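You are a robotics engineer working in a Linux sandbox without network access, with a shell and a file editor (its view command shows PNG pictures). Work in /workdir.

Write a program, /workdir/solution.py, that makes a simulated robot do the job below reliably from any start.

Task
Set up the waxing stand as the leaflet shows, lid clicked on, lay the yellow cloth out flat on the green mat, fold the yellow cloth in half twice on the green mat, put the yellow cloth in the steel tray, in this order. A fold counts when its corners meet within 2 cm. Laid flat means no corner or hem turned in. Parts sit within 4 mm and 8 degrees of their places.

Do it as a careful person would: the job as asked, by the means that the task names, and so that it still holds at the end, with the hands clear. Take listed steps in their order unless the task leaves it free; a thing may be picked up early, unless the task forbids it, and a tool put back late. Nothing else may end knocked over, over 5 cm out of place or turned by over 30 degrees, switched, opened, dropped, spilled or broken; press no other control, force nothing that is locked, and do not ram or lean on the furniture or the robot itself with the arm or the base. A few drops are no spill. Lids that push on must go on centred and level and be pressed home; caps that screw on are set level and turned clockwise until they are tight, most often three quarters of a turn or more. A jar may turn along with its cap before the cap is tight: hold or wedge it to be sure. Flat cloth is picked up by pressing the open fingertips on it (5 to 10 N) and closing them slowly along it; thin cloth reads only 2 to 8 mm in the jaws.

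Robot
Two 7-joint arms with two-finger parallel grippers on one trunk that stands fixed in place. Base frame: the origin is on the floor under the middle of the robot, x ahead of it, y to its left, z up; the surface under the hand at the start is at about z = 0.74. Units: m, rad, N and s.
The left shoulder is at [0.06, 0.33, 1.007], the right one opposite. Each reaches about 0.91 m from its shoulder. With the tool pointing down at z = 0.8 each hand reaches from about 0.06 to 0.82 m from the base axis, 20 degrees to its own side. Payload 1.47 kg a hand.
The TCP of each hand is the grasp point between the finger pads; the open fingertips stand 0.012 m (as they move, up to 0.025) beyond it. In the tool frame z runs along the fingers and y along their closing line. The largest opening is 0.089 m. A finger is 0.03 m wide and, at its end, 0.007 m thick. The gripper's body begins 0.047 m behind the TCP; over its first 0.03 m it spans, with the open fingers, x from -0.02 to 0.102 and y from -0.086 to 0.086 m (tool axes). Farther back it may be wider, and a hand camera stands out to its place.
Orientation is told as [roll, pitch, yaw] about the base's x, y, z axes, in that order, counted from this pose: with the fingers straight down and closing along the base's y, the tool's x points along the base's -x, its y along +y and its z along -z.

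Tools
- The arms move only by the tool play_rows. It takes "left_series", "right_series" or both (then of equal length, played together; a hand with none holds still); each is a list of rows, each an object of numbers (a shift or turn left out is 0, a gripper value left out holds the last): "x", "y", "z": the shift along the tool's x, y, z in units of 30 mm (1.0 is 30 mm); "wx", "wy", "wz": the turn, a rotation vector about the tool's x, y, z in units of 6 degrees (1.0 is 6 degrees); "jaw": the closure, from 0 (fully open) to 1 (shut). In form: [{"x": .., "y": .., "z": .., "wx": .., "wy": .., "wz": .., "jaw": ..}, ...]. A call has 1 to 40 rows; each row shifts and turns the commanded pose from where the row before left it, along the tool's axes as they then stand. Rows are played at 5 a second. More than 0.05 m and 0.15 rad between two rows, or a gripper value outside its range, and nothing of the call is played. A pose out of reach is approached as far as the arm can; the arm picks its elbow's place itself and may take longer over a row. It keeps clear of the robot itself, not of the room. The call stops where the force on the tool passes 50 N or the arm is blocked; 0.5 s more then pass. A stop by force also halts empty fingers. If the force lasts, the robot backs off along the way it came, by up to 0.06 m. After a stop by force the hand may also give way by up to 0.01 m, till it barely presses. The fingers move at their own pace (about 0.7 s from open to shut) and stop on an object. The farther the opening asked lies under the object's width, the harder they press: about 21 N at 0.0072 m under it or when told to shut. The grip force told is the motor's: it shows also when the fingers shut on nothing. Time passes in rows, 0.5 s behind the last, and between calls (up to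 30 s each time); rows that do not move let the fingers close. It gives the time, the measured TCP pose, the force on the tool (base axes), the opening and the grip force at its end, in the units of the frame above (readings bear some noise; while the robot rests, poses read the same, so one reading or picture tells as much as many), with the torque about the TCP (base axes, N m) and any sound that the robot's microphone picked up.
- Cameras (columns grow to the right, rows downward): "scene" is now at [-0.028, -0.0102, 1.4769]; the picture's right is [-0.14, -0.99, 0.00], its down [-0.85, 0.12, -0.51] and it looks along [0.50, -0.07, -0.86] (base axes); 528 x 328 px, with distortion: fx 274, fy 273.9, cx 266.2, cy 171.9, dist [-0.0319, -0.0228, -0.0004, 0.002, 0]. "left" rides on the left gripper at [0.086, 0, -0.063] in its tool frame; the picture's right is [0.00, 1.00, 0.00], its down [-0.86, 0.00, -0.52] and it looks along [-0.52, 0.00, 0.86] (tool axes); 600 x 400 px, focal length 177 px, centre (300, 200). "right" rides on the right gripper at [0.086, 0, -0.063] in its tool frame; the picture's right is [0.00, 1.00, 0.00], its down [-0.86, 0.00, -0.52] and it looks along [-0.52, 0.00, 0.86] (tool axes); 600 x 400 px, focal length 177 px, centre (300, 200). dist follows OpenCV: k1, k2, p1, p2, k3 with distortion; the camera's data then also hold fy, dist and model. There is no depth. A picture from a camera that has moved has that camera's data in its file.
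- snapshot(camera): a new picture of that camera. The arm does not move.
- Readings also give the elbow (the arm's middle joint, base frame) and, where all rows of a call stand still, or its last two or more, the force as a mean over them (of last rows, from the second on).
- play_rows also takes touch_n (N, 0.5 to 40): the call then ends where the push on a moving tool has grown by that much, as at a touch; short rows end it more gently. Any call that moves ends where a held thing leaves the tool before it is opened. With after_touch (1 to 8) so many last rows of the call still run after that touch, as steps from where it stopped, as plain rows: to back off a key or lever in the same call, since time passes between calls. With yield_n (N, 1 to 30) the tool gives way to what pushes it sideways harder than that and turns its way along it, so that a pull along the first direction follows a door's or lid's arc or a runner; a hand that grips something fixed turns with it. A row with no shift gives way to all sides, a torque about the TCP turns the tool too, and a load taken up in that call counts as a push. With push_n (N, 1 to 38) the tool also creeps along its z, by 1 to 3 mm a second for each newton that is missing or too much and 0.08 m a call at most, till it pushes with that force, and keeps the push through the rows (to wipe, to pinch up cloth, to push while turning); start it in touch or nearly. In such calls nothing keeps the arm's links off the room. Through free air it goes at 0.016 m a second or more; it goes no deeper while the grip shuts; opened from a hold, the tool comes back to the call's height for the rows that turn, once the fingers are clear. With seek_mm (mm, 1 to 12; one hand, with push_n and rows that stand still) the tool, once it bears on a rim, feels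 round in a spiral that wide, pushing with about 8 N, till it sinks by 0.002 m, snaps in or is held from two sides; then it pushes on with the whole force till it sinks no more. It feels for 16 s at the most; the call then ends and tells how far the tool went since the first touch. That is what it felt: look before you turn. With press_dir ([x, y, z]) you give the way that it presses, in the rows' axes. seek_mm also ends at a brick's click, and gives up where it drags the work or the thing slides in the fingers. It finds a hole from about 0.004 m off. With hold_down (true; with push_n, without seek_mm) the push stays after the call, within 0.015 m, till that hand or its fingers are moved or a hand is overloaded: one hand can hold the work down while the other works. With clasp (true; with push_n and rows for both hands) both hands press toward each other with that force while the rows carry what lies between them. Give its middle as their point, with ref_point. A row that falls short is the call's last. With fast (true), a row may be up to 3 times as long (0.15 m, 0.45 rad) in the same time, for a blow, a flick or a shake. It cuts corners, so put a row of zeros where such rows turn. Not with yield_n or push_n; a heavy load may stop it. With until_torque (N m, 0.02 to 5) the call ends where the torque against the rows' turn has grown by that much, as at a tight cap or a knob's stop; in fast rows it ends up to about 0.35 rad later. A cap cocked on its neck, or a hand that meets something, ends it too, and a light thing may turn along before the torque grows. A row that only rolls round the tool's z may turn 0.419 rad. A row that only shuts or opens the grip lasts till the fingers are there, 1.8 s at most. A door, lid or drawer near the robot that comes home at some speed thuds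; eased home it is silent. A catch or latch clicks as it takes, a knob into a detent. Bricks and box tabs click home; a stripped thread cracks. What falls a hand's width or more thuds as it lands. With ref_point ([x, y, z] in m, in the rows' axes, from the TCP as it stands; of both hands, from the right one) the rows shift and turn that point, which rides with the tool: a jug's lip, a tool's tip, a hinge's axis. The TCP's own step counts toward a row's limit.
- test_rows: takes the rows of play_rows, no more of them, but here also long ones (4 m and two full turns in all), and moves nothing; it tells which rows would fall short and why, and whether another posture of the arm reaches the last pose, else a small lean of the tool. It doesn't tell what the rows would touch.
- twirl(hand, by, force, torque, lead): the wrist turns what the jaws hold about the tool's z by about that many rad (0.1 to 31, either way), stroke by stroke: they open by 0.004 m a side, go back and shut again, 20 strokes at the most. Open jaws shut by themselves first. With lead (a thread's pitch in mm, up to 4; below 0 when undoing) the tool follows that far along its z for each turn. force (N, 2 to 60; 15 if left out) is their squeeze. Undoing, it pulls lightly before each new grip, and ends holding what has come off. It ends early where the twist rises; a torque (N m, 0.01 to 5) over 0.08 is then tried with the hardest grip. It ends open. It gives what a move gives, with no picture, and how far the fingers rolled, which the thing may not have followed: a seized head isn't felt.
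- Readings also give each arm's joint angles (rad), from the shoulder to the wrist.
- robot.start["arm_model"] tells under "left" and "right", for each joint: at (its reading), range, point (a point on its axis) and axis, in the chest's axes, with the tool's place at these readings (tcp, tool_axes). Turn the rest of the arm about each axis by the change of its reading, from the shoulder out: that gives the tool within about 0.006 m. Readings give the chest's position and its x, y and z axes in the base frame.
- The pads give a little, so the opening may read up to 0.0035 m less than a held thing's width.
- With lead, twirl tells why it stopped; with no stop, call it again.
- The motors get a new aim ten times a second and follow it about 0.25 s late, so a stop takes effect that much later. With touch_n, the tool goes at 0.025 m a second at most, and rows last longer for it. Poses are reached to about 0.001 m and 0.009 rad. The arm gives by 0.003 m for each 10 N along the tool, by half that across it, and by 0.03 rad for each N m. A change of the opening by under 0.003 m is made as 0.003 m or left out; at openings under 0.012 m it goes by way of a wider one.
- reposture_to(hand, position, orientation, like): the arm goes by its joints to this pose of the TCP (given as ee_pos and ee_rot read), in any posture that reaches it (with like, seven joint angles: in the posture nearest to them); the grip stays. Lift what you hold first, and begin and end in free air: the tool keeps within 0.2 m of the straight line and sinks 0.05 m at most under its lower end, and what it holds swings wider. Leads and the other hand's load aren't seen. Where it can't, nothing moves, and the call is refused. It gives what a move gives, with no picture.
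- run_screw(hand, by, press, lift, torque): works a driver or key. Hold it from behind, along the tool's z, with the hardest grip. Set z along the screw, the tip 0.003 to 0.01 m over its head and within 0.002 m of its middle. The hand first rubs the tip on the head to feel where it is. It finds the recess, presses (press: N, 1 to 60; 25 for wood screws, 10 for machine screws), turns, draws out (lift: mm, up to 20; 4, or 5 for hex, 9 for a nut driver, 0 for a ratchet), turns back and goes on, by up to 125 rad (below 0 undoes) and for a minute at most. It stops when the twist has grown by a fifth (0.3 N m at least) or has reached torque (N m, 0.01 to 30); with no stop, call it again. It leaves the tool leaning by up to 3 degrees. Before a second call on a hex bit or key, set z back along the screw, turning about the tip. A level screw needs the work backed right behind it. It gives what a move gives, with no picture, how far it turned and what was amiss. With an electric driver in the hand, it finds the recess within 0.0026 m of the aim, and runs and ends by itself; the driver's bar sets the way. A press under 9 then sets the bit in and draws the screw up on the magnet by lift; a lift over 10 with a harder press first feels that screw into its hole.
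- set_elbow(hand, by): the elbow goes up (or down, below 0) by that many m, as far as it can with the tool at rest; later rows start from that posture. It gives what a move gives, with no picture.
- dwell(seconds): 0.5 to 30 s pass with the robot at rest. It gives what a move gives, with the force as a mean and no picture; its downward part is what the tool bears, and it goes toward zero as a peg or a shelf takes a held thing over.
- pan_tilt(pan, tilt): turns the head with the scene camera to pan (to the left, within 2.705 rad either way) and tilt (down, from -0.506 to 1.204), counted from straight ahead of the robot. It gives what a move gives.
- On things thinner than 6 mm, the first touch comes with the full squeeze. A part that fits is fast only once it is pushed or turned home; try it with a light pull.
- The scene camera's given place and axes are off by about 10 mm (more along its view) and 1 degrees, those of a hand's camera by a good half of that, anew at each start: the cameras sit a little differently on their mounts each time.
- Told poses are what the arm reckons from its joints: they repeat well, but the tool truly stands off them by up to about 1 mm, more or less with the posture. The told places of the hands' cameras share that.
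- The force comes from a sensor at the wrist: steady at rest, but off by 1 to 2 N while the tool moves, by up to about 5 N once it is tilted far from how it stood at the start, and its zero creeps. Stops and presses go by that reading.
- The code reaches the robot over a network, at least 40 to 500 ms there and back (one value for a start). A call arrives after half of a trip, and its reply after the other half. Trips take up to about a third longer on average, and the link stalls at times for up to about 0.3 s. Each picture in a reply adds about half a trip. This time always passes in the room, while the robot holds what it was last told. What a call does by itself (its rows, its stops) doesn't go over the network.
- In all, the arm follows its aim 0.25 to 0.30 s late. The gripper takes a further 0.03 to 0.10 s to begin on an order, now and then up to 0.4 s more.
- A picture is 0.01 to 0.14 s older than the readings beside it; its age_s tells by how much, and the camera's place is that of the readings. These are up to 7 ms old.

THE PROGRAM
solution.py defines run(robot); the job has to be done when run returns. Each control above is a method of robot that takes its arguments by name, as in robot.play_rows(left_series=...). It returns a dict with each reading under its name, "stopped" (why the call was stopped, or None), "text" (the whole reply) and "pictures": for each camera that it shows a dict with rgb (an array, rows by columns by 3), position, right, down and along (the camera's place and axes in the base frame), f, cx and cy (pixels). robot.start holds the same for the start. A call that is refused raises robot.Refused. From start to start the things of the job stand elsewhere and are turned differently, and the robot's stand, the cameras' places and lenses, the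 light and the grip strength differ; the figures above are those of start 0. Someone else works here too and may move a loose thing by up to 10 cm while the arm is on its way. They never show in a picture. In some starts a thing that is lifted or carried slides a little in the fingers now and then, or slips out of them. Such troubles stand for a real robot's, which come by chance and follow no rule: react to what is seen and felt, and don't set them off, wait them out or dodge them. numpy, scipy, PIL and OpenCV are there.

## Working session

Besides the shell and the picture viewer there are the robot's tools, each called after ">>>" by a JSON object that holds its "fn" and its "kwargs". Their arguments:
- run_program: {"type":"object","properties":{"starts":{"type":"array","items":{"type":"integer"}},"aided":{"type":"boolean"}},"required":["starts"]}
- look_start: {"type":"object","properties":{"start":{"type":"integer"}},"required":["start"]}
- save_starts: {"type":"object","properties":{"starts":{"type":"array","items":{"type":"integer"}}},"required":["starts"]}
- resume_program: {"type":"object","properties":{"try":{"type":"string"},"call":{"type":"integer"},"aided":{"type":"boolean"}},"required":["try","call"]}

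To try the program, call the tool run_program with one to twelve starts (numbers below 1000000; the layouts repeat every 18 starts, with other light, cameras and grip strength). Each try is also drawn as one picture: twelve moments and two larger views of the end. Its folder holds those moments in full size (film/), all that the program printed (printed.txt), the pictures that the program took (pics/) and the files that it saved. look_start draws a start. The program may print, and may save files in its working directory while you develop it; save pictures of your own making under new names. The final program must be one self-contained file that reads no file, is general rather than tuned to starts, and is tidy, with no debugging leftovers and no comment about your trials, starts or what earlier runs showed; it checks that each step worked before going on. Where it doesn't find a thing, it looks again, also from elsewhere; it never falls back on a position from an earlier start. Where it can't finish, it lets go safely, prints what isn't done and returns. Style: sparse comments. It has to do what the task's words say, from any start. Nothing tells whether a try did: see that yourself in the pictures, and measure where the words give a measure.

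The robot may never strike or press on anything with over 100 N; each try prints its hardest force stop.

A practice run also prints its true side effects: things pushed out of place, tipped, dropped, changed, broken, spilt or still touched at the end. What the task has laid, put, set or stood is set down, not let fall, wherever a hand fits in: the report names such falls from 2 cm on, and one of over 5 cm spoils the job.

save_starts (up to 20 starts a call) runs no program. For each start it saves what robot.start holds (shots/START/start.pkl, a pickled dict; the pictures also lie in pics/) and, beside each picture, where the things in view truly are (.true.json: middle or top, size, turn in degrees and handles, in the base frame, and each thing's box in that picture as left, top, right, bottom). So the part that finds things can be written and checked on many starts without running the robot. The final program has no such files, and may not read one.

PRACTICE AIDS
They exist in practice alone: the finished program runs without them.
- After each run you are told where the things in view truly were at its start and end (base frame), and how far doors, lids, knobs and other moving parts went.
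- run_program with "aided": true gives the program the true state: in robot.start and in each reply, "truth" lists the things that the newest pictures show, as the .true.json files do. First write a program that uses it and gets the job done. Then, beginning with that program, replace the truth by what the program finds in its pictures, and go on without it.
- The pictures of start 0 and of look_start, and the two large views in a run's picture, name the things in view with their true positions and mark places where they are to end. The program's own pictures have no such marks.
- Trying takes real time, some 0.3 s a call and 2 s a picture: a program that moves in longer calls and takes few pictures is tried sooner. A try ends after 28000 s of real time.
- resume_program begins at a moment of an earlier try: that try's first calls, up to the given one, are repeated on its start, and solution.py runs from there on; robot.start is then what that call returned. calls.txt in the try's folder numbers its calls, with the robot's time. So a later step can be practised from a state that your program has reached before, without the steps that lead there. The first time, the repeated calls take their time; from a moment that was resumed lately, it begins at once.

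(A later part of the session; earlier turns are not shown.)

View /workdir/v/a.png

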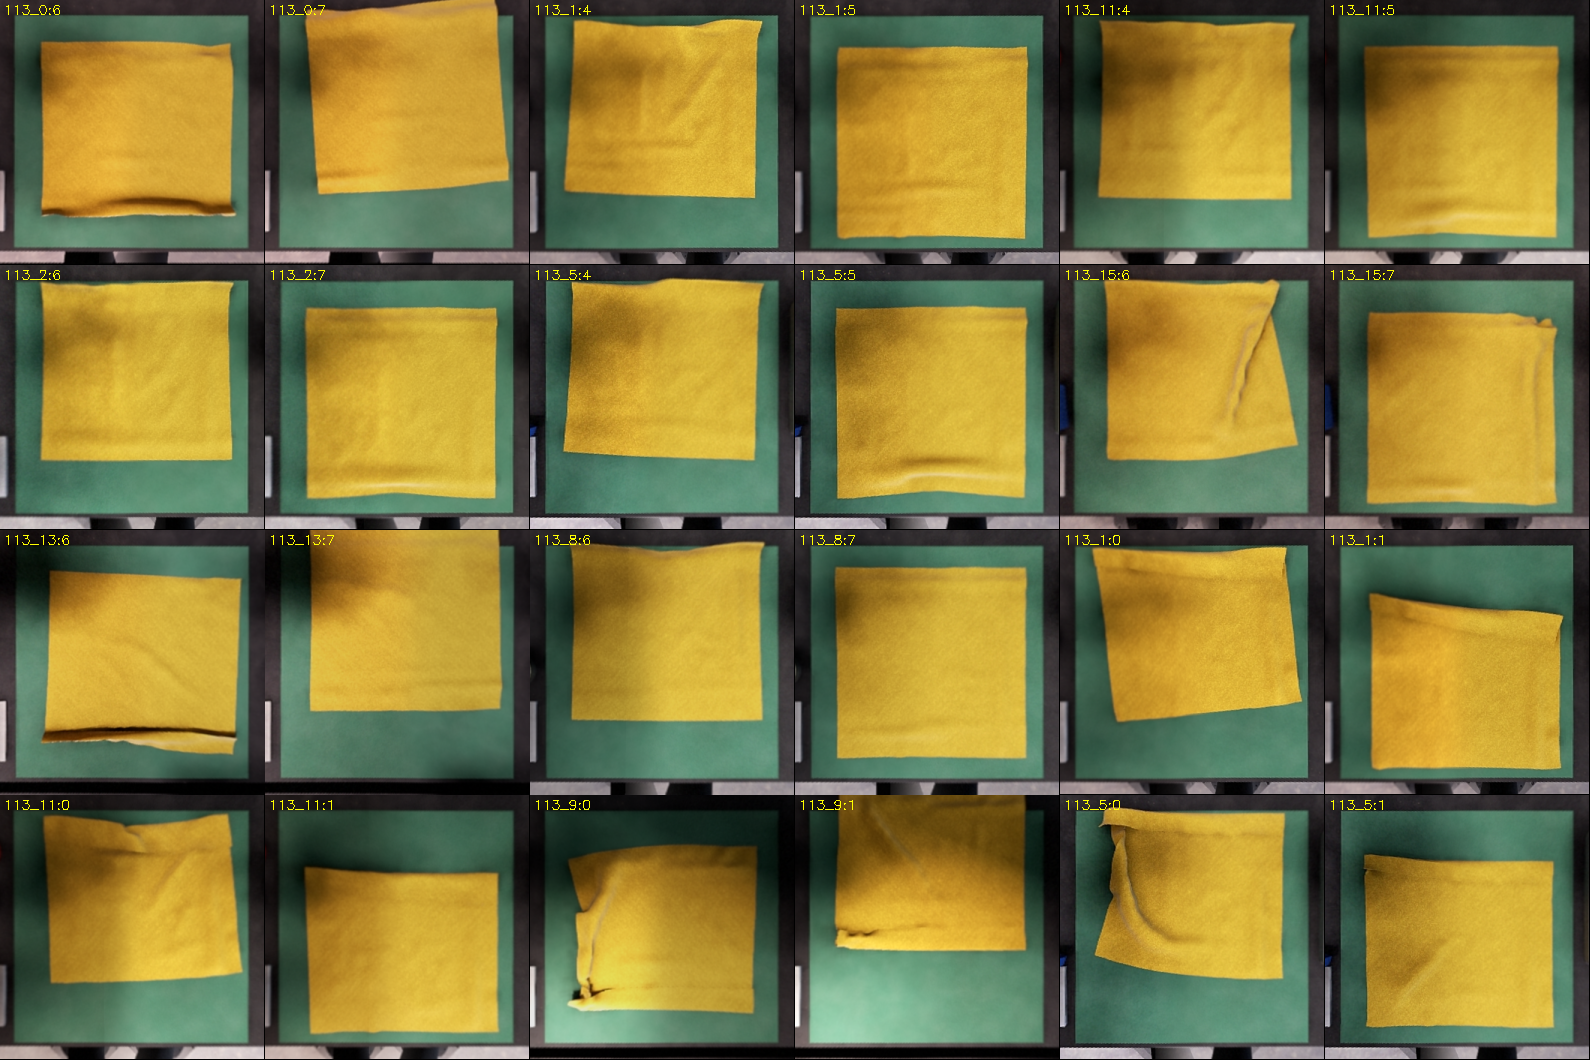

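```bash
cd /workdir; sed -n 114,123p runs/113_start0/calls.txt | cut -c1-330; sed -n 150,157p runs/113_start3/calls.txt | cut -c1-330; for s in 109 112 125 117; do echo "--- $s"; awk '/flat\?/{p=1} p{print} /STAGE rough/{if(p)exit}' runs/112_start$s/log.txt | grep -vE "imbalance|elbow|survey" | sed -E 's/open [0-9.]+ top.*//' | cut -c1-190; done
```

```text
114 244.6 s snapshot
115 244.8 s snapshot
116 247.5 s play_rows
117 248.8 s play_rows
118 250.3 s play_rows
119 252.4 s play_rows
120 254.5 s play_rows
121 255.4 s play_rows
122 257.5 s play_rows
123 258.7 s play_rows
150 337.4 s snapshot
151 337.8 s snapshot
152 340.6 s play_rows
153 342.1 s play_rows
154 343.8 s play_rows
155 346.0 s play_rows
156 348.3 s play_rows
157 350.1 s play_rows
--- 109
 659.5 #316 flat? 1.008 [3. 3. 4. 3.] [[ 3.  1.  5.][-5. -3. -4.]] True
 679.2 #322 pinched [(([0.5669, 0.1762, 0.7691]), ([-0.01, -0.  ]), 0.0048), (([ 0.5536, -0.1146,  0.7686]), ([-0.,  0.]), 0.0)]
 680.6 #323    >> play_rows ['stopped in row 3 (right hand): the held thing left the tool; the commanded pose is now the measured one']
 680.6 #323 lifted [0.002, 0.0]
 680.6 #323    TRUE  [[0.699, -0.134, 0.744], [0.708, 0.181, 0.744], [0.421, 0.197, 0.744], [0.405, -0.121, 0.747]] 
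 692.6 #326 pinched [(([ 0.554 , -0.1141,  0.7691]), ([-0.,  0.]), 0.0077)]
 694.0 #327 lifted [0.002]
 694.0 #327    TRUE  [[0.699, -0.133, 0.744], [0.708, 0.181, 0.744], [0.422, 0.191, 0.744], [0.422, -0.127, 0.747]] 
 694.0 #328   lengths left [139. 124.]
 694.0 #328    TRUE  [[0.699, -0.133, 0.744], [0.708, 0.181, 0.744], [0.422, 0.191, 0.744], [0.422, -0.127, 0.747]] 
 694.0 #329   lengths right [136. 134.]
 694.0 #329    TRUE  [[0.699, -0.133, 0.744], [0.708, 0.181, 0.744], [0.422, 0.191, 0.744], [0.422, -0.127, 0.747]] 
 700.5 #332    TRUE hang [[0.396, -0.106, 0.755], [0.404, 0.207, 0.773], [0.404, 0.199, 0.767], [0.393, -0.115, 0.782]] 
 712.3 #339    TRUE  [[0.426, -0.108, 0.748], [0.458, 0.206, 0.744], [0.452, 0.196, 0.745], [0.455, -0.122, 0.746]] 
 712.3 #339 STAGE fold1 open 0.52 [316, 12, 318, 32, 305, 328] xy [316, 12, 318, 32, 305, 328] z [4, 0, 1, 2] top 12
 712.3 #339 STAGE over [ 1.  4.  5. 17.] 0.532
 721.5 #344 heap [ 0.5529 -0.3209  0.3823] [0.4639 0.2026] [ 0.5786 -0.8156] [0.4888 0.1675] 0.37299947284318014 True
 743.0 #351 pinched [(([0.4902, 0.169 , 0.769 ]), ([-0.  ,  0.01]), 0.002)]
 744.4 #352 lifted [0.002]
 744.4 #352    TRUE  [[0.426, -0.108, 0.749], [0.458, 0.206, 0.745], [0.467, 0.195, 0.745], [0.452, -0.117, 0.746]] 
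 744.4 #352 trail -4.88 -4.88
 761.1 #359 trailed
 761.1 #359    TRUE  [[0.486, 0.015, 0.744], [0.621, -0.116, 0.745], [0.504, -0.283, 0.793], [0.452, -0.122, 0.744]] 
 774.1 #367 heap [ 0.5529 -0.3209  0.3823] [0.4867 0.0035] [-0.0062 -1.    ] [ 0.4865 -0.0395] 0.1815343711345252 True
 795.6 #372 pinched [(([ 0.4904, -0.0404,  0.7692]), ([0.  , 0.01]), 0.0068)]
 797.0 #373 lifted [0.002]
 797.0 #373    TRUE  [[0.5, 0.01, 0.744], [0.607, -0.101, 0.747], [0.517, -0.265, 0.758], [0.452, -0.122, 0.744]] 
 797.0 #373 trail -2.36 -4.2
 815.3 #380 trailed
 815.3 #380    TRUE  [[0.561, -0.334, 0.785], [0.497, -0.101, 0.744], [0.481, 0.044, 0.748], [0.494, -0.107, 0.744]] 
 819.4 #382 tip [0.4645 0.0574] [ 0.7656 -0.6433] [ 0.0473 -0.9989] False [8, 8]
 823.9 #383 trail -4.2 -4.6
 840.8 #390 trailed
 840.8 #390    TRUE  [[0.541, -0.351, 0.778], [0.447, -0.099, 0.744], [0.473, 0.047, 0.745], [0.49, -0.103, 0.743]] 
 844.9 #392 tip [0.4722 0.0466] [ 0.7796 -0.6263] [ 0.015  -0.9999] False [76, 8]
 849.3 #393 trail -4.6 -3.9
 868.0 #400 trailed
 868.0 #400    TRUE  [[0.564, -0.322, 0.783], [0.438, -0.101, 0.744], [0.444, 0.041, 0.744], [0.539, -0.124, 0.746]] 
 872.0 #402 tip [0.43   0.0499] [ 0.8096 -0.5869] [-0.0659 -0.9978] False [8, 8]
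 884.7 #407 pinched [(([ 0.452 , -0.0005,  0.7692]), ([ 0., -0.]), 0.002)]
 886.1 #408 lifted [0.002]
 886.1 #408    TRUE  [[0.562, -0.324, 0.779], [0.438, -0.101, 0.744], [0.447, 0.037, 0.744], [0.539, -0.126, 0.746]] 
 897.6 #414 hanging 0.342 room 0.155 0.1 [(0.3), (0.4), (1.0), (1.8)]
 897.6 #414    TRUE  [[0.428, -0.146, 0.984], [0.346, 0.088, 0.947], [0.397, 0.235, 0.993], [0.372, 0.019, 0.839]] 
 901.8 #416    TRUE rolled [[0.533, -0.143, 1.031], [0.446, 0.088, 0.925], [0.504, 0.235, 1.009], [0.478, 0.002, 0.837]] 
 909.9 #420 laid
 909.9 #420    TRUE  [[0.726, -0.145, 0.765], [0.613, 0.085, 0.747], [0.698, 0.23, 0.773], [0.525, 0.002, 0.751]] 
 918.7 #424    TRUE kite [[0.717, -0.144, 0.744], [0.611, 0.092, 0.752], [0.697, 0.231, 0.774], [0.525, 0.002, 0.751]] 
 918.7 #424 tip [0.526  0.0016] [ 0.7841 -0.6206] [0.5483 0.8363] True [112, 128]
 933.5 #428 pinched [(([ 0.5725, -0.0158,  0.7691]), ([0.01, 0.  ]), 0.0056)]
 935.0 #429 lifted [0.002]
 935.0 #429    TRUE  [[0.711, -0.141, 0.744], [0.606, 0.096, 0.757], [0.699, 0.229, 0.773], [0.535, -0.006, 0.752]] 
 943.4 #433 hanging 0.278 room 0.014 -0.1 [(-0.1), (2.4)]
 943.4 #433    TRUE  [[0.366, -0.131, 0.785], [0.345, 0.171, 0.778], [0.356, 0.205, 1.006], [0.343, -0.107, 0.997]] 
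 949.9 #436 laid
 949.9 #436    TRUE  [[0.434, -0.132, 0.746], [0.419, 0.178, 0.75], [0.649, 0.203, 0.776], [0.634, -0.109, 0.775]] 
 959.0 #442    TRUE  [[0.474, -0.133, 0.748], [0.458, 0.18, 0.75], [0.694, 0.203, 0.744], [0.683, -0.108, 0.754]] 
 959.0 #442 STAGE rough open 0.85 [313, 237, 311, 211, 402, 365] xy  z [4, 6, 0, 10] top 12
--- 112
 600.9 #302 flat? 1.013 [5. 8. 5. 4.] [[ 6.  2.  6.][ 1. -5. -5.]] True
 618.1 #307 pinched [(([0.4577, 0.0804, 0.769 ]), ([-0., -0.]), 0.0061), (([ 0.4583, -0.2114,  0.769 ]), ([0.01, 0.  ]), 0.0051)]
 619.6 #308 lifted [0.0019, 0.0019]
 619.6 #308    TRUE  [[0.599, 0.098, 0.744], [0.311, 0.092, 0.744], [0.311, -0.223, 0.744], [0.597, -0.222, 0.744]] 
 619.6 #309   lengths left [142. 143.]
 619.6 #309    TRUE  [[0.599, 0.098, 0.744], [0.311, 0.092, 0.744], [0.311, -0.223, 0.744], [0.597, -0.222, 0.744]] 
 619.6 #310   lengths right [137. 146.]
 619.6 #310    TRUE  [[0.599, 0.098, 0.744], [0.311, 0.092, 0.744], [0.311, -0.223, 0.744], [0.597, -0.222, 0.744]] 
 626.1 #313    TRUE hang [[0.355, 0.097, 0.767], [0.343, 0.093, 0.767], [0.356, -0.22, 0.765], [0.356, -0.221, 0.771]] 
 638.3 #320    TRUE  [[0.402, 0.095, 0.745], [0.403, 0.093, 0.747], [0.402, -0.222, 0.744], [0.407, -0.224, 0.744]] 
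 638.3 #320 STAGE fold1 open 0.5 [3, 315, 5, 319, 317, 317] xy [2, 315, 5, 319, 317, 317] z [1, 3, 0, 0] top 10
 638.3 #320 STAGE over [ 3.  8. 10.  7.] 0.522
 638.3 #320 fold 2 [ 0.398  -0.0652] [ 0.555  -0.0627] right 0.1 0.011438566022032859
 663.0 #330 STAGE rocked open 0.5 [5, 309, 7, 319, 314, 314] xy [5, 309, 7, 319, 314, 314] z [1, 3, 0, 0] top 12
 673.9 #332 pinched [(([ 0.4079, -0.0659,  0.7722]), ([ 0.4, -0. ]), 0.0019), (([ 0.5404, -0.0624,  0.7703]), ([-0.09, -0.  ]), 0.0072)]
 676.0 #333 lifted [0.0019, 0.0016]
 676.0 #333    TRUE  [[0.4, 0.081, 0.745], [0.402, 0.075, 0.747], [0.402, -0.206, 0.745], [0.402, -0.21, 0.744]] 
 676.0 #334   lengths left [148. 159.]
 676.0 #334    TRUE  [[0.4, 0.081, 0.745], [0.402, 0.075, 0.747], [0.402, -0.206, 0.745], [0.402, -0.21, 0.744]] 
 676.0 #335   lengths right [147. 143.]
 676.0 #335    TRUE  [[0.4, 0.081, 0.745], [0.402, 0.075, 0.747], [0.402, -0.206, 0.745], [0.402, -0.21, 0.744]] 
 684.2 #339    TRUE hang [[0.497, 0.038, 0.746], [0.418, 0.065, 0.774], [0.399, 0.045, 0.776], [0.493, -0.005, 0.744]] 
 703.6 #347    TRUE  [[0.501, 0.042, 0.744], [0.419, 0.007, 0.745], [0.408, 0.007, 0.746], [0.493, -0.005, 0.744]] 
 703.6 #347 STAGE fold2 open 0.3 [89, 11, 86, 48, 99, 75] xy [89, 11, 86, 48, 99, 75] z [0, 1, 2, 0] top 35
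 703.6 #347 STAGE over [13. 35. -1. 17.] 0.322
 710.5 #350 heap [ 0.375  -0.3988 -0.0848] [ 0.4111 -0.1432] [0.7066 0.7076] [ 0.4415 -0.1128] 0.17777149183338598 True
 727.0 #355 pinched [(([ 0.444 , -0.1121,  0.7691]), ([0., 0.]), 0.0019)]
 728.5 #356 lifted [0.0019]
 728.5 #356    TRUE  [[0.501, 0.042, 0.744], [0.411, -0.012, 0.745], [0.408, 0.007, 0.747], [0.493, -0.005, 0.744]] 
 728.5 #356 trail -3.15 -3.15
 745.7 #363 trailed
 745.7 #363    TRUE  [[0.45, -0.17, 0.744], [0.427, -0.328, 0.763], [0.364, -0.281, 0.767], [0.537, -0.142, 0.743]] 
 754.4 #368 heap [ 0.375  -0.3988 -0.0848] [ 0.5318 -0.1392] [-0.2216 -0.9751] [ 0.5222 -0.1811] 0.12526272710172554 True
 779.2 #377 pinched [(([ 0.5233, -0.179 ,  0.7699]), ([0.  , 0.01]), 0.008)]
 781.2 #378 lifted [0.0019]
 781.2 #378    TRUE  [[0.45, -0.17, 0.744], [0.433, -0.317, 0.75], [0.367, -0.282, 0.767], [0.555, -0.148, 0.766]] 
 781.2 #378 trail -2.58 -4.19
 800.1 #385 trailed
 800.1 #385    TRUE  [[0.521, -0.198, 0.744], [0.398, -0.078, 0.744], [0.455, -0.214, 0.744], [0.485, -0.454, 0.825]] 
 804.3 #387 tip [ 0.3995 -0.0766] [-0.6512 -0.7589] [ 0.7893 -0.614 ] False [72, 108]
 809.0 #388 trail -4.19 -4.59
 826.3 #395 trailed
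 826.3 #395    TRUE  [[0.512, -0.204, 0.746], [0.367, -0.084, 0.744], [0.437, -0.21, 0.744], [0.461, -0.462, 0.824]] 
 830.5 #397 tip [ 0.3665 -0.0804] [-0.5459 -0.8379] [ 0.806  -0.5919] False [60, 112]
 835.1 #398 trail -4.59 -3.89
 854.0 #405 trailed
 854.0 #405    TRUE  [[0.529, -0.195, 0.744], [0.384, -0.082, 0.744], [0.46, -0.202, 0.743], [0.494, -0.446, 0.825]] 
 858.1 #407 tip [ 0.3853 -0.0806] [-0.6299 -0.7767] [ 0.8017 -0.5977] False [68, 116]
 877.0 #412 pinched [(([ 0.3935, -0.1266,  0.769 ]), ([-0.01, -0.02]), 0.0067)]
 878.5 #413 lifted [0.0019]
 878.5 #413    TRUE  [[0.529, -0.195, 0.744], [0.393, -0.101, 0.761], [0.461, -0.202, 0.744], [0.494, -0.445, 0.825]] 
 892.4 #420 hanging 0.33 room 0.129 -0.0 [(0.2), (0.2), (0.4), (0.6), (1.2)]
 892.4 #420    TRUE  [[0.669, -0.047, 0.88], [0.642, 0.126, 1.028], [0.675, -0.071, 0.833], [0.673, -0.263, 1.028]] 
 899.3 #424 laid
 899.3 #424    TRUE  [[0.485, -0.049, 0.745], [0.342, 0.125, 0.811], [0.521, -0.076, 0.753], [0.373, -0.26, 0.81]] 
 912.0 #429    TRUE kite [[0.487, -0.049, 0.745], [0.341, 0.125, 0.811], [0.521, -0.076, 0.753], [0.327, -0.261, 0.752]] 
 912.0 #429 tip [ 0.5244 -0.0779] [-0.6794 -0.7338] [-0.6851  0.7285] True [124, 132]
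 927.0 #433 pinched [(([ 0.4836, -0.1052,  0.7689]), ([0., 0.]), 0.0051)]
 928.5 #434 lifted [0.0019]
 928.5 #434    TRUE  [[0.485, -0.052, 0.745], [0.341, 0.125, 0.81], [0.512, -0.088, 0.753], [0.34, -0.258, 0.753]] 
 937.1 #438 hanging 0.269 room 0.014 0.0 [(2.3)]
 937.1 #438    TRUE  [[0.626, 0.075, 0.757], [0.678, 0.089, 1.041], [0.684, -0.201, 1.01], [0.64, -0.223, 0.796]] 
 943.1 #441 laid
 943.1 #441    TRUE  [[0.603, 0.09, 0.744], [0.377, 0.088, 0.809], [0.385, -0.201, 0.776], [0.584, -0.226, 0.744]] 
 953.0 #448    TRUE  [[0.566, 0.089, 0.744], [0.282, 0.078, 0.788], [0.338, -0.2, 0.751], [0.541, -0.227, 0.744]] 
 953.0 #448 STAGE rough open 0.82 [288, 286, 205, 317, 368, 403] xy  z [0, 44, 7, 0] top 44
--- 125
 503.4 #279 flat? 1.019 [3. 4. 6. 3.] [[ 5. -0.  2.][-5. -5. -6.]] True
 522.6 #286 pinched [(([0.6593, 0.0793, 0.7688]), ([-0., -0.]), 0.0015), (([ 0.6588, -0.2124,  0.7687]), ([-0.,  0.]), 0.002)]
 523.8 #287 lifted [0.002, 0.002]
 523.8 #287    TRUE  [[0.801, -0.223, 0.744], [0.799, 0.091, 0.744], [0.514, 0.097, 0.744], [0.516, -0.221, 0.747]] 
 523.8 #288   lengths left [138. 142.]
 523.8 #288    TRUE  [[0.801, -0.223, 0.744], [0.799, 0.091, 0.744], [0.514, 0.097, 0.744], [0.516, -0.221, 0.747]] 
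 523.8 #289   lengths right [141. 146.]
 523.8 #289    TRUE  [[0.801, -0.223, 0.744], [0.799, 0.091, 0.744], [0.514, 0.097, 0.744], [0.516, -0.221, 0.747]] 
 529.4 #292    TRUE hang [[0.497, -0.219, 0.766], [0.498, 0.094, 0.768], [0.493, 0.099, 0.768], [0.492, -0.22, 0.771]] 
 539.8 #299    TRUE  [[0.547, -0.222, 0.744], [0.549, 0.094, 0.744], [0.548, 0.099, 0.744], [0.552, -0.219, 0.747]] 
 539.8 #299 STAGE fold1 open 0.5 [316, 5, 318, 7, 321, 313] xy [316, 5, 318, 6, 321, 313] z [0, 0, 0, 3] top 9
 539.8 #299 STAGE over [ 4.  2. 12.  3.] 0.52
 539.8 #299 fold 2 [ 0.5455 -0.0607] [ 0.7035 -0.0636] left 0.08 0.011747441291804064
 572.7 #317 STAGE rocked open 0.51 [316, 2, 312, 10, 317, 311] xy [316, 1, 312, 10, 317, 311] z [0, 0, 1, 1] top 13
 584.0 #322 pinched [(([ 0.5602, -0.0623,  0.7725]), ([0.41, 0.  ]), 0.002), (([ 0.6909, -0.064 ,  0.7692]), ([-0.07,  0.  ]), 0.0015)]
 585.2 #323 lifted [0.002, 0.0015]
 585.2 #323    TRUE  [[0.553, -0.218, 0.744], [0.552, 0.091, 0.744], [0.549, 0.083, 0.744], [0.556, -0.204, 0.746]] 
 585.2 #324   lengths left [141. 152.]
 585.2 #324    TRUE  [[0.553, -0.218, 0.744], [0.552, 0.091, 0.744], [0.549, 0.083, 0.744], [0.556, -0.204, 0.746]] 
 585.2 #325   lengths right [145. 149.]
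 585.2 #325    TRUE  [[0.553, -0.218, 0.744], [0.552, 0.091, 0.744], [0.549, 0.082, 0.744], [0.556, -0.204, 0.746]] 
 590.9 #328    TRUE hang [[0.615, -0.008, 0.744], [0.68, 0.004, 0.744], [0.552, 0.078, 0.773], [0.573, 0.052, 0.77]] 
 608.0 #336    TRUE  [[0.613, -0.008, 0.744], [0.679, 0.004, 0.744], [0.548, 0.022, 0.744], [0.561, 0.006, 0.744]] 
 608.0 #336 STAGE fold2 open 0.32 [67, 132, 21, 54, 72, 118] xy [67, 132, 21, 54, 72, 118] z [0, 0, 0, 0] top 38
 608.0 #336 STAGE over [25. 80.  6. -6.] 0.331
 615.5 #340 heap [ 0.6626 -0.4064  0.2655] [ 0.5588 -0.1322] [0.7219 0.692 ] [ 0.5898 -0.1025] 0.20101500158775665 True
 635.5 #350 pinched [(([ 0.5922, -0.1001,  0.7695]), ([0.01, 0.02]), 0.0029)]
 636.7 #351 lifted [0.0029]
 636.7 #351    TRUE  [[0.613, -0.008, 0.744], [0.679, 0.004, 0.744], [0.547, 0.002, 0.744], [0.563, 0.002, 0.745]] 
 636.7 #351 trail -3.16 -3.16
 651.4 #358 trailed
 651.4 #358    TRUE  [[0.632, -0.156, 0.757], [0.555, -0.167, 0.744], [0.557, -0.33, 0.753], [0.546, -0.342, 0.76]] 
 658.1 #362 heap [ 0.6626 -0.4064  0.2655] [ 0.6334 -0.1616] [-0.2685 -0.9633] [ 0.6218 -0.203 ] 0.1022391007637281 True
 675.5 #367 pinched [(([ 0.6234, -0.2016,  0.7704]), ([0.  , 0.01]), 0.0059)]
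 676.7 #368 lifted [0.002]
 676.7 #368    TRUE  [[0.648, -0.18, 0.766], [0.578, -0.168, 0.744], [0.552, -0.327, 0.748], [0.536, -0.342, 0.764]] 
 676.7 #368 trail -2.63 -4.2
 695.2 #375 trailed
 695.2 #375    TRUE  [[0.582, -0.271, 0.741], [0.581, -0.368, 0.783], [0.605, -0.18, 0.745], [0.553, -0.079, 0.749]] 
 699.5 #377 tip [ 0.5552 -0.0761] [ 0.5971 -0.8021] [-0.7674 -0.6411] True [128, 108]
 717.0 #383 pinched [(([ 0.5756, -0.125 ,  0.769 ]), ([0., 0.]), 0.0044)]
 718.3 #384 lifted [0.002]
 718.3 #384    TRUE  [[0.581, -0.276, 0.741], [0.581, -0.361, 0.791], [0.6, -0.157, 0.753], [0.56, -0.086, 0.748]] 
 729.3 #391 hanging 0.324 room 0.133 -0.2 [(0.2), (0.6), (0.8), (1.2), (1.9)]
 729.3 #391    TRUE  [[0.532, -0.099, 0.907], [0.477, -0.17, 1.011], [0.423, -0.069, 0.797], [0.487, 0.108, 0.981]] 
 731.9 #392    TRUE rolled [[0.627, -0.1, 0.936], [0.584, -0.171, 0.995], [0.554, -0.074, 0.775], [0.598, 0.117, 0.99]] 
 739.1 #396 laid
 739.1 #396    TRUE  [[0.763, -0.095, 0.747], [0.772, -0.172, 0.778], [0.555, -0.073, 0.75], [0.79, 0.114, 0.766]] 
 747.6 #400    TRUE kite [[0.765, -0.094, 0.744], [0.776, -0.146, 0.747], [0.555, -0.073, 0.75], [0.79, 0.115, 0.766]] 
 747.6 #400 tip [ 0.554  -0.0729] [ 0.6579 -0.7531] [0.7092 0.705 ] True [148, 148]
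 764.0 #405 pinched [(([ 0.5986, -0.1001,  0.7687]), ([0.  , 0.01]), 0.004)]
 765.3 #406 lifted [0.002]
 765.3 #406    TRUE  [[0.765, -0.094, 0.744], [0.778, -0.145, 0.746], [0.564, -0.081, 0.755], [0.79, 0.115, 0.766]] 
 772.9 #410 hanging 0.283 room 0.018 -0.2 [(-0.0), (0.0)]
 772.9 #410    TRUE  [[0.449, 0.078, 0.783], [0.479, -0.217, 0.787], [0.443, -0.219, 1.0], [0.447, 0.087, 0.997]] 
 778.2 #413 laid
 778.2 #413    TRUE  [[0.542, 0.088, 0.747], [0.535, -0.218, 0.744], [0.733, -0.219, 0.779], [0.746, 0.091, 0.776]] 
 785.9 #419    TRUE  [[0.59, 0.094, 0.749], [0.583, -0.22, 0.744], [0.788, -0.217, 0.75], [0.797, 0.092, 0.749]] 
 785.9 #419 STAGE rough open 0.79 [314, 205, 309, 207, 369, 378] xy  z [5, 0, 6, 5] top 15
--- 117
 570.4 #313 flat? 1.016 [2. 7. 3. 4.] [[ 2. -2.  1.][ 1. -3. -3.]] True
 584.0 #319 pinched [(([0.4124, 0.0243, 0.7684]), ([-0.  , -0.01]), 0.0019), (([ 0.4241, -0.2664,  0.7685]), ([-0.,  0.]), 0.0019)]
 585.3 #320 lifted [0.0019, 0.0019]
 585.3 #320    TRUE  [[0.554, 0.047, 0.744], [0.268, 0.028, 0.748], [0.281, -0.285, 0.744], [0.566, -0.27, 0.744]] 
 585.3 #321   lengths left [141. 150.]
 585.3 #321    TRUE  [[0.554, 0.047, 0.744], [0.268, 0.028, 0.748], [0.281, -0.285, 0.744], [0.566, -0.27, 0.744]] 
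 585.3 #322   lengths right [137. 125.]
 585.3 #322    TRUE  [[0.554, 0.047, 0.744], [0.268, 0.028, 0.748], [0.281, -0.285, 0.744], [0.566, -0.27, 0.744]] 
 590.4 #325    TRUE hang [[0.316, 0.038, 0.767], [0.302, 0.029, 0.769], [0.33, -0.278, 0.768], [0.33, -0.277, 0.769]] 
 601.0 #332    TRUE  [[0.368, 0.041, 0.744], [0.37, 0.035, 0.751], [0.383, -0.278, 0.745], [0.384, -0.278, 0.744]] 
 601.0 #332 STAGE fold1 open 0.5 [9, 313, 1, 319, 319, 313] xy [6, 313, 1, 319, 319, 313] z [0, 7, 1, 0] top 7
 601.0 #332 STAGE over [5. 7. 8. 3.] 0.518
 601.0 #332 fold 2 [ 0.3707 -0.1197] [ 0.5273 -0.1119] right 0.1 0.011208173549994413
 625.0 #343 STAGE rocked open 0.5 [12, 306, 5, 319, 315, 310] xy [10, 306, 4, 319, 315, 310] z [0, 7, 1, 0] top 12
 637.4 #346 pinched [(([ 0.382 , -0.1193,  0.7723]), ([0.4 , 0.02]), 0.003), (([ 0.5132, -0.113 ,  0.7697]), ([-0.09,  0.01]), 0.0059)]
 638.6 #347 lifted [0.003, 0.0019]
 638.6 #347    TRUE  [[0.364, 0.024, 0.744], [0.371, 0.015, 0.751], [0.382, -0.26, 0.745], [0.38, -0.263, 0.745]] 
 638.6 #348   lengths left [147. 156.]
 638.6 #348    TRUE  [[0.364, 0.024, 0.744], [0.371, 0.015, 0.751], [0.382, -0.26, 0.745], [0.38, -0.263, 0.745]] 
 638.6 #349   lengths right [145. 143.]
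 638.6 #349    TRUE  [[0.364, 0.024, 0.744], [0.371, 0.015, 0.751], [0.382, -0.26, 0.745], [0.38, -0.263, 0.745]] 
 645.2 #353    TRUE hang [[0.366, 0.015, 0.763], [0.374, 0.033, 0.777], [0.378, -0.005, 0.771], [0.374, -0.008, 0.765]] 
 665.3 #362    TRUE  [[0.373, -0.035, 0.749], [0.378, -0.046, 0.752], [0.384, -0.043, 0.744], [0.378, -0.035, 0.744]] 
 665.3 #362 STAGE fold2 open 0.27 [12, 10, 10, 7, 14, 14] xy [12, 7, 10, 5, 14, 11] z [5, 8, 0, 0] top 13
 665.3 #362 STAGE over [6. 7. 7. 9.] 0.268
 665.3 #362 stow [ 0.4543 -0.1971] [ 0.454 -0.033]
 676.0 #366 pinched [(([ 0.4551, -0.1703,  0.7694]), ([-0.  ,  0.07]), 0.0063)]
 677.3 #367 lifted [0.003]
 677.3 #367    TRUE  [[0.373, -0.035, 0.749], [0.377, -0.046, 0.751], [0.384, -0.043, 0.744], [0.378, -0.034, 0.744]] 
 688.1 #375    TRUE  [[0.376, -0.113, 0.751], [0.377, -0.129, 0.75], [0.387, -0.117, 0.744], [0.381, -0.112, 0.744]] 
 688.1 #375 STAGE fold2 open 0.26 [16, 17, 8, 9, 14, 18] xy [16, 16, 8, 5, 12, 17] z [7, 6, 0, 0] top 16
 688.1 #375 STAGE over [ 4.  6.  6. 11.] 0.269
 694.8 #378 tray [ 0.4162 -0.4611 -0.1237] 0.2754994064569473 [([0.419, -0.461, 0.752], -98.0)]
 694.8 #378 stow [ 0.4561 -0.2761] [ 0.4562 -0.1115]
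 705.7 #382 pinched [(([ 0.4576, -0.2497,  0.7692]), ([-0.  ,  0.08]), 0.0067)]
 706.9 #383 lifted [0.003]
 706.9 #383    TRUE  [[0.376, -0.112, 0.751], [0.377, -0.129, 0.75], [0.387, -0.117, 0.744], [0.381, -0.112, 0.744]] 
 720.4 #392 STAGE tray open 0.27 [21, 18, 6, 9, 11, 22] xy [21, 17, 6, 3, 8, 22] z [9, 7, 1, 1] top 15
 720.4 #392 STAGE rim -23
 720.4 #392 STAGE over [-1.  2.  1. -4.] 0.249
 720.4 #392 STAGE DONE 720
```

```bash
cd /workdir && ls && ls dev && wc -l dev/*.py && cat mk.sh && cat dev/motion.py
```

```text
__pycache__
at.py
bl.py
brief.sh
ce.py
crop.py
dev
e1.py
ed.py
f2.py
flap.py
kite.py
last.sh
last3.py
lg.sh
m1.py
m2.py
m3.py
me.py
mk.sh
mont.py
pe.py
pics
pinchstat.py
pk.py
pp.py
pr.sh
ps2.py
runs
shots
solution.py
sp.py
sr.py
st.sh
start0
sv.py
sv.sh
tv.py
undef.py
v
base0.py
cal29.py
cam.py
cloth.py
cloth_v1.py
cloth_v10.py
cloth_v11.py
cloth_v12.py
cloth_v2.py
cloth_v3.py
cloth_v4.py
cloth_v5.py
cloth_v6.py
cloth_v7.py
cloth_v8.py
cloth_v9.py
dbg.py
lay.py
log.py
motion.py
mounts.pkl
off.py
run_all.py
run_cloth.py
run_exp.py
run_flat.py
run_pass.py
run_spread.py
run_stand.py
run_tail.py
run_var.py
run_x.py
site.py
stand.py
sum.py
t_cal.py
t_over.py
t_parts.py
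t_tray.py
variant
vision.py
    77 dev/base0.py
    21 dev/cal29.py
     6 dev/cam.py
   808 dev/cloth.py
   452 dev/cloth_v1.py
   736 dev/cloth_v10.py
   785 dev/cloth_v11.py
   791 dev/cloth_v12.py
   521 dev/cloth_v2.py
   548 dev/cloth_v3.py
   553 dev/cloth_v4.py
   637 dev/cloth_v5.py
   656 dev/cloth_v6.py
   686 dev/cloth_v7.py
   731 dev/cloth_v8.py
   709 dev/cloth_v9.py
   121 dev/dbg.py
    13 dev/lay.py
   105 dev/log.py
   231 dev/motion.py
    16 dev/off.py
    10 dev/run_all.py
     6 dev/run_cloth.py
    23 dev/run_exp.py
    10 dev/run_flat.py
    74 dev/run_pass.py
    23 dev/run_spread.py
     7 dev/run_stand.py
    20 dev/run_tail.py
     6 dev/run_var.py
     8 dev/run_x.py
   192 dev/site.py
   314 dev/stand.py
    17 dev/sum.py
    38 dev/t_cal.py
    21 dev/t_over.py
    22 dev/t_parts.py
    17 dev/t_tray.py
   232 dev/vision.py
 10243 total
#!/bin/bash
cd /workdir; cat dev/motion.py dev/vision.py dev/site.py dev/stand.py $(ls dev/cloth.py 2>/dev/null) dev/log.py > solution.py; cat >> solution.py
python3 -m py_compile solution.py
import copy

import numpy as np
import cv2
from scipy import ndimage
from scipy.optimize import least_squares
from scipy.spatial.transform import Rotation

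HANDS = ('left', 'right')
SIDE = {'left': 1, 'right': -1}
SHOULDER = {h: np.array([0.06, 0.33 * s, 1.007]) for h, s in SIDE.items()}
FINGERS_DOWN = np.diag([-1.0, 1.0, -1.0])
OPENING = 0.089
ARM_SPAN = 0.63
UP = np.array([0.0, 0.0, 1.0])


class Trouble(Exception):
    """The job can't go on."""


class Mishap(Trouble):
    """A step went wrong, but may be tried again."""


def rotvec(v):
    return Rotation.from_rotvec(v).as_matrix()


def heading(a):
    return np.array([np.cos(a), np.sin(a)])


def bearing(v):
    return float(np.arctan2(v[1], v[0]))


def wrap(a, period=2 * np.pi):
    return (a + period / 2) % period - period / 2


def unit(v):
    return np.asarray(v, float) / max(np.linalg.norm(v), 1e-9)


def at(xy, z):
    return np.array([xy[0], xy[1], z], float)


def jaw_for(width):
    return float(np.clip(1 - width / OPENING, 0, 1))


def fingertip(width):
    """How far the fingertips stand beyond the TCP."""
    return 0.012 + 0.013 * np.sqrt(max(0.0, 1 - (width / OPENING) ** 2))


def hand_boxes(width):
    """The gripper as boxes in the tool frame, each by two opposite corners; the first six are in its camera's view."""
    pad, tip = width / 2, fingertip(width)
    half = np.array([[(-0.015, pad, tip - 0.04), (0.015, pad + 0.008, tip)],
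                     [(-0.016, pad, tip - 0.065), (0.016, pad + 0.021, tip - 0.038)],
                     [(-0.02, pad * 0.8, -0.06), (0.02, 0.052 + 0.4 * width, tip - 0.056)]])
    rest = [[(-0.04, -0.056, -0.3), (0.04, 0.056, -0.045)], [(0.03, -0.025, -0.1), (0.115, 0.025, -0.052)],
            [(-0.06, -0.03, -0.12), (0, 0.03, -0.075)]]
    return np.sort(np.concatenate([half, half * [1, -1, 1], rest]), axis=1)


def box_corners(box):
    return np.array(np.meshgrid(*box.T)).reshape(3, -1).T


def hand_points(pose, width):
    """Points along the edges of the gripper's boxes."""
    points = []
    for box in hand_boxes(width):
        corners = box_corners(box)
        for i, j in zip(*np.nonzero(np.triu((corners[:, None] != corners).sum(-1) == 1))):
            points += list(np.linspace(corners[i], corners[j], 2 + int(np.linalg.norm(corners[i] - corners[j]) / 0.03)))
    return np.unique(points, axis=0) @ pose.R.T + pose.p


def clearance(pose, width, points):
    """The least distance of the gripper from a cloud of points."""
    local = ((points - pose.p) @ pose.R)[:, None]
    boxes = hand_boxes(width)
    outside = np.maximum(boxes[:, 0] - local, local - boxes[:, 1])
    return float(np.min(np.linalg.norm(np.maximum(outside, 0), axis=-1) + np.minimum(outside.max(-1), 0)))


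class Pose:
    """Place of the TCP, yaw (not wrapped) and lean: the way the fingers point off the plumb line, in rad."""

    def __init__(self, p, yaw, lean=(0.0, 0.0)):
        self.p, self.yaw, self.lean = np.array(p, float), float(yaw), np.array(lean, float)

    @property
    def R(self):
        return rotvec([self.lean[1], -self.lean[0], 0]) @ rotvec([0, 0, self.yaw]) @ FINGERS_DOWN

    @staticmethod
    def of(p, R, near):
        z = R[:, 2]
        lean = unit(z[:2]) * np.arccos(np.clip(-z[2], -1, 1))
        flat = rotvec([-lean[1], lean[0], 0]) @ R @ FINGERS_DOWN
        return Pose(p, near + wrap(bearing(flat[:2, 0]) - near), lean)

    def shifted(self, d):
        return Pose(self.p + d, self.yaw, self.lean)

    def raised(self, z):
        return Pose(at(self.p, z), self.yaw, self.lean)

    def toward(self, other, t):
        return Pose(self.p + t * (other.p - self.p), self.yaw + t * (other.yaw - self.yaw),
                    self.lean + t * (other.lean - self.lean))


def azimuth(hand, p):
    return bearing(np.asarray(p)[:2] - SHOULDER[hand][:2])


def stretch(hand, pose):
    """Distance from shoulder to wrist that the pose takes."""
    z = pose.R[:, 2]
    a = pose.p - 0.247 * z - SHOULDER[hand]
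    along = a @ z
    return float(np.hypot(along, np.linalg.norm(a - along * z) - 0.076))


def wrist_room(hand, p, yaw):
    """How far the last joint stays from its ends, in rad."""
    return np.pi - 0.09 - abs(SIDE[hand] * (yaw - azimuth(hand, p)) - np.pi)


def reaching(hand, p, yaw, way=None, most=0.9):
    """The pose at p that leans no more than the reach needs."""
    way = heading(azimuth(hand, p)) if way is None else way
    for lean in np.arange(0, most + 0.01, 0.02):
        pose = Pose(p, yaw, lean * way)
        if stretch(hand, pose) <= ARM_SPAN:
            break
    return pose


class Body:
    """Moves the arms and keeps the newest readings."""

    def __init__(self, robot):
        self.robot = robot
        self.state = dict(robot.start)
        self.aim = {h: self.pose(h) for h in HANDS}
        self.snaps = 0

    def call(self, name, **args):
        try:
            reply = getattr(self.robot, name)(**args)
        except self.robot.Refused as refusal:
            raise Mishap(f'{name} was refused: {refusal}') from refusal
        self.state.update({k: v for k, v in reply.items() if k != 'pictures'})
        self.snaps += any(line.startswith('heard') and ('snap' in line or 'click' in line)
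                          for line in reply['text'].splitlines())
        return reply

    def pose(self, hand):
        p = np.array(self.state[hand + '_ee_pos'])
        R = Rotation.from_euler('xyz', self.state[hand + '_ee_rot']).as_matrix() @ FINGERS_DOWN
        near = azimuth(hand, p) + SIDE[hand] * (self.state[hand + '_joint angles'][6] + np.pi)
        return Pose.of(p, R, near)

    def width(self, hand):
        return self.state[hand + '_gripper_width']

    def force(self, hand):
        return np.array(self.state[hand + '_force'])

    @staticmethod
    def rows_through(poses):
        rows = []
        for a, b in zip(poses, poses[1:]):
            shift = a.R.T @ (b.p - a.p) / 0.03
            turn = Rotation.from_matrix(a.R.T @ b.R).as_rotvec() / np.radians(6)
            rows.append(dict(zip(('x', 'y', 'z', 'wx', 'wy', 'wz'), map(float, (*shift, *turn)))))
        return rows

    def steps(self, routes, step):
        tracks = {h: [self.aim[h]] for h in routes}
        for leg in zip(*routes.values()):
            legs = {h: (tracks[h][-1], b) for h, b in zip(routes, leg)}
            n = max(max(np.linalg.norm(b.p - a.p) / step,
                        np.hypot(b.yaw - a.yaw, np.linalg.norm(b.lean - a.lean)) / 0.135)
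                    for a, b in legs.values())
            n = max(1, int(np.ceil(n - 1e-6)))
            for h, (a, b) in legs.items():
                tracks[h] += [a.toward(b, (i + 1) / n) for i in range(n)]
        return tracks

    def follow(self, routes, step=0.045, jaw=None, rest=0, **options):
        """Takes the hands through their lists of poses; tells whether they got to the end."""
        tracks = self.steps(routes, step)
        for track in tracks.values():
            track += [track[-1]] * rest
        count = len(next(iter(tracks.values()))) - 1
        for i in range(0, count, 40):
            series = {}
            for h, track in tracks.items():
                rows = series[h + '_series'] = self.rows_through(track[i:i + 41])
                closure = jaw.get(h) if isinstance(jaw, dict) else jaw
                if closure is not None:
                    rows[0]['jaw'] = float(closure)
            reply = self.call('play_rows', **series, **options)
            arrived = not reply['stopped']
            for h, track in tracks.items():
                goal, now = track[min(i + 40, count)], self.pose(h)
                near = np.linalg.norm(now.p - goal.p) < 0.004 and np.linalg.norm(now.R - goal.R) < 0.06
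                self.aim[h] = goal if near and not reply['stopped'] else now
                arrived = arrived and near
            if not arrived:
                return False
        return True

    def go(self, hand, *poses, **options):
        return self.follow({hand: poses}, **options)

    def grip(self, hands, closures, **options):
        rows = [{'jaw': float(c)} for c in closures]
        reply = self.call('play_rows', **{h + '_series': rows for h in hands}, **options)
        if 'push_n' in options:
            self.aim.update({h: self.pose(h) for h in hands})
        return reply
```

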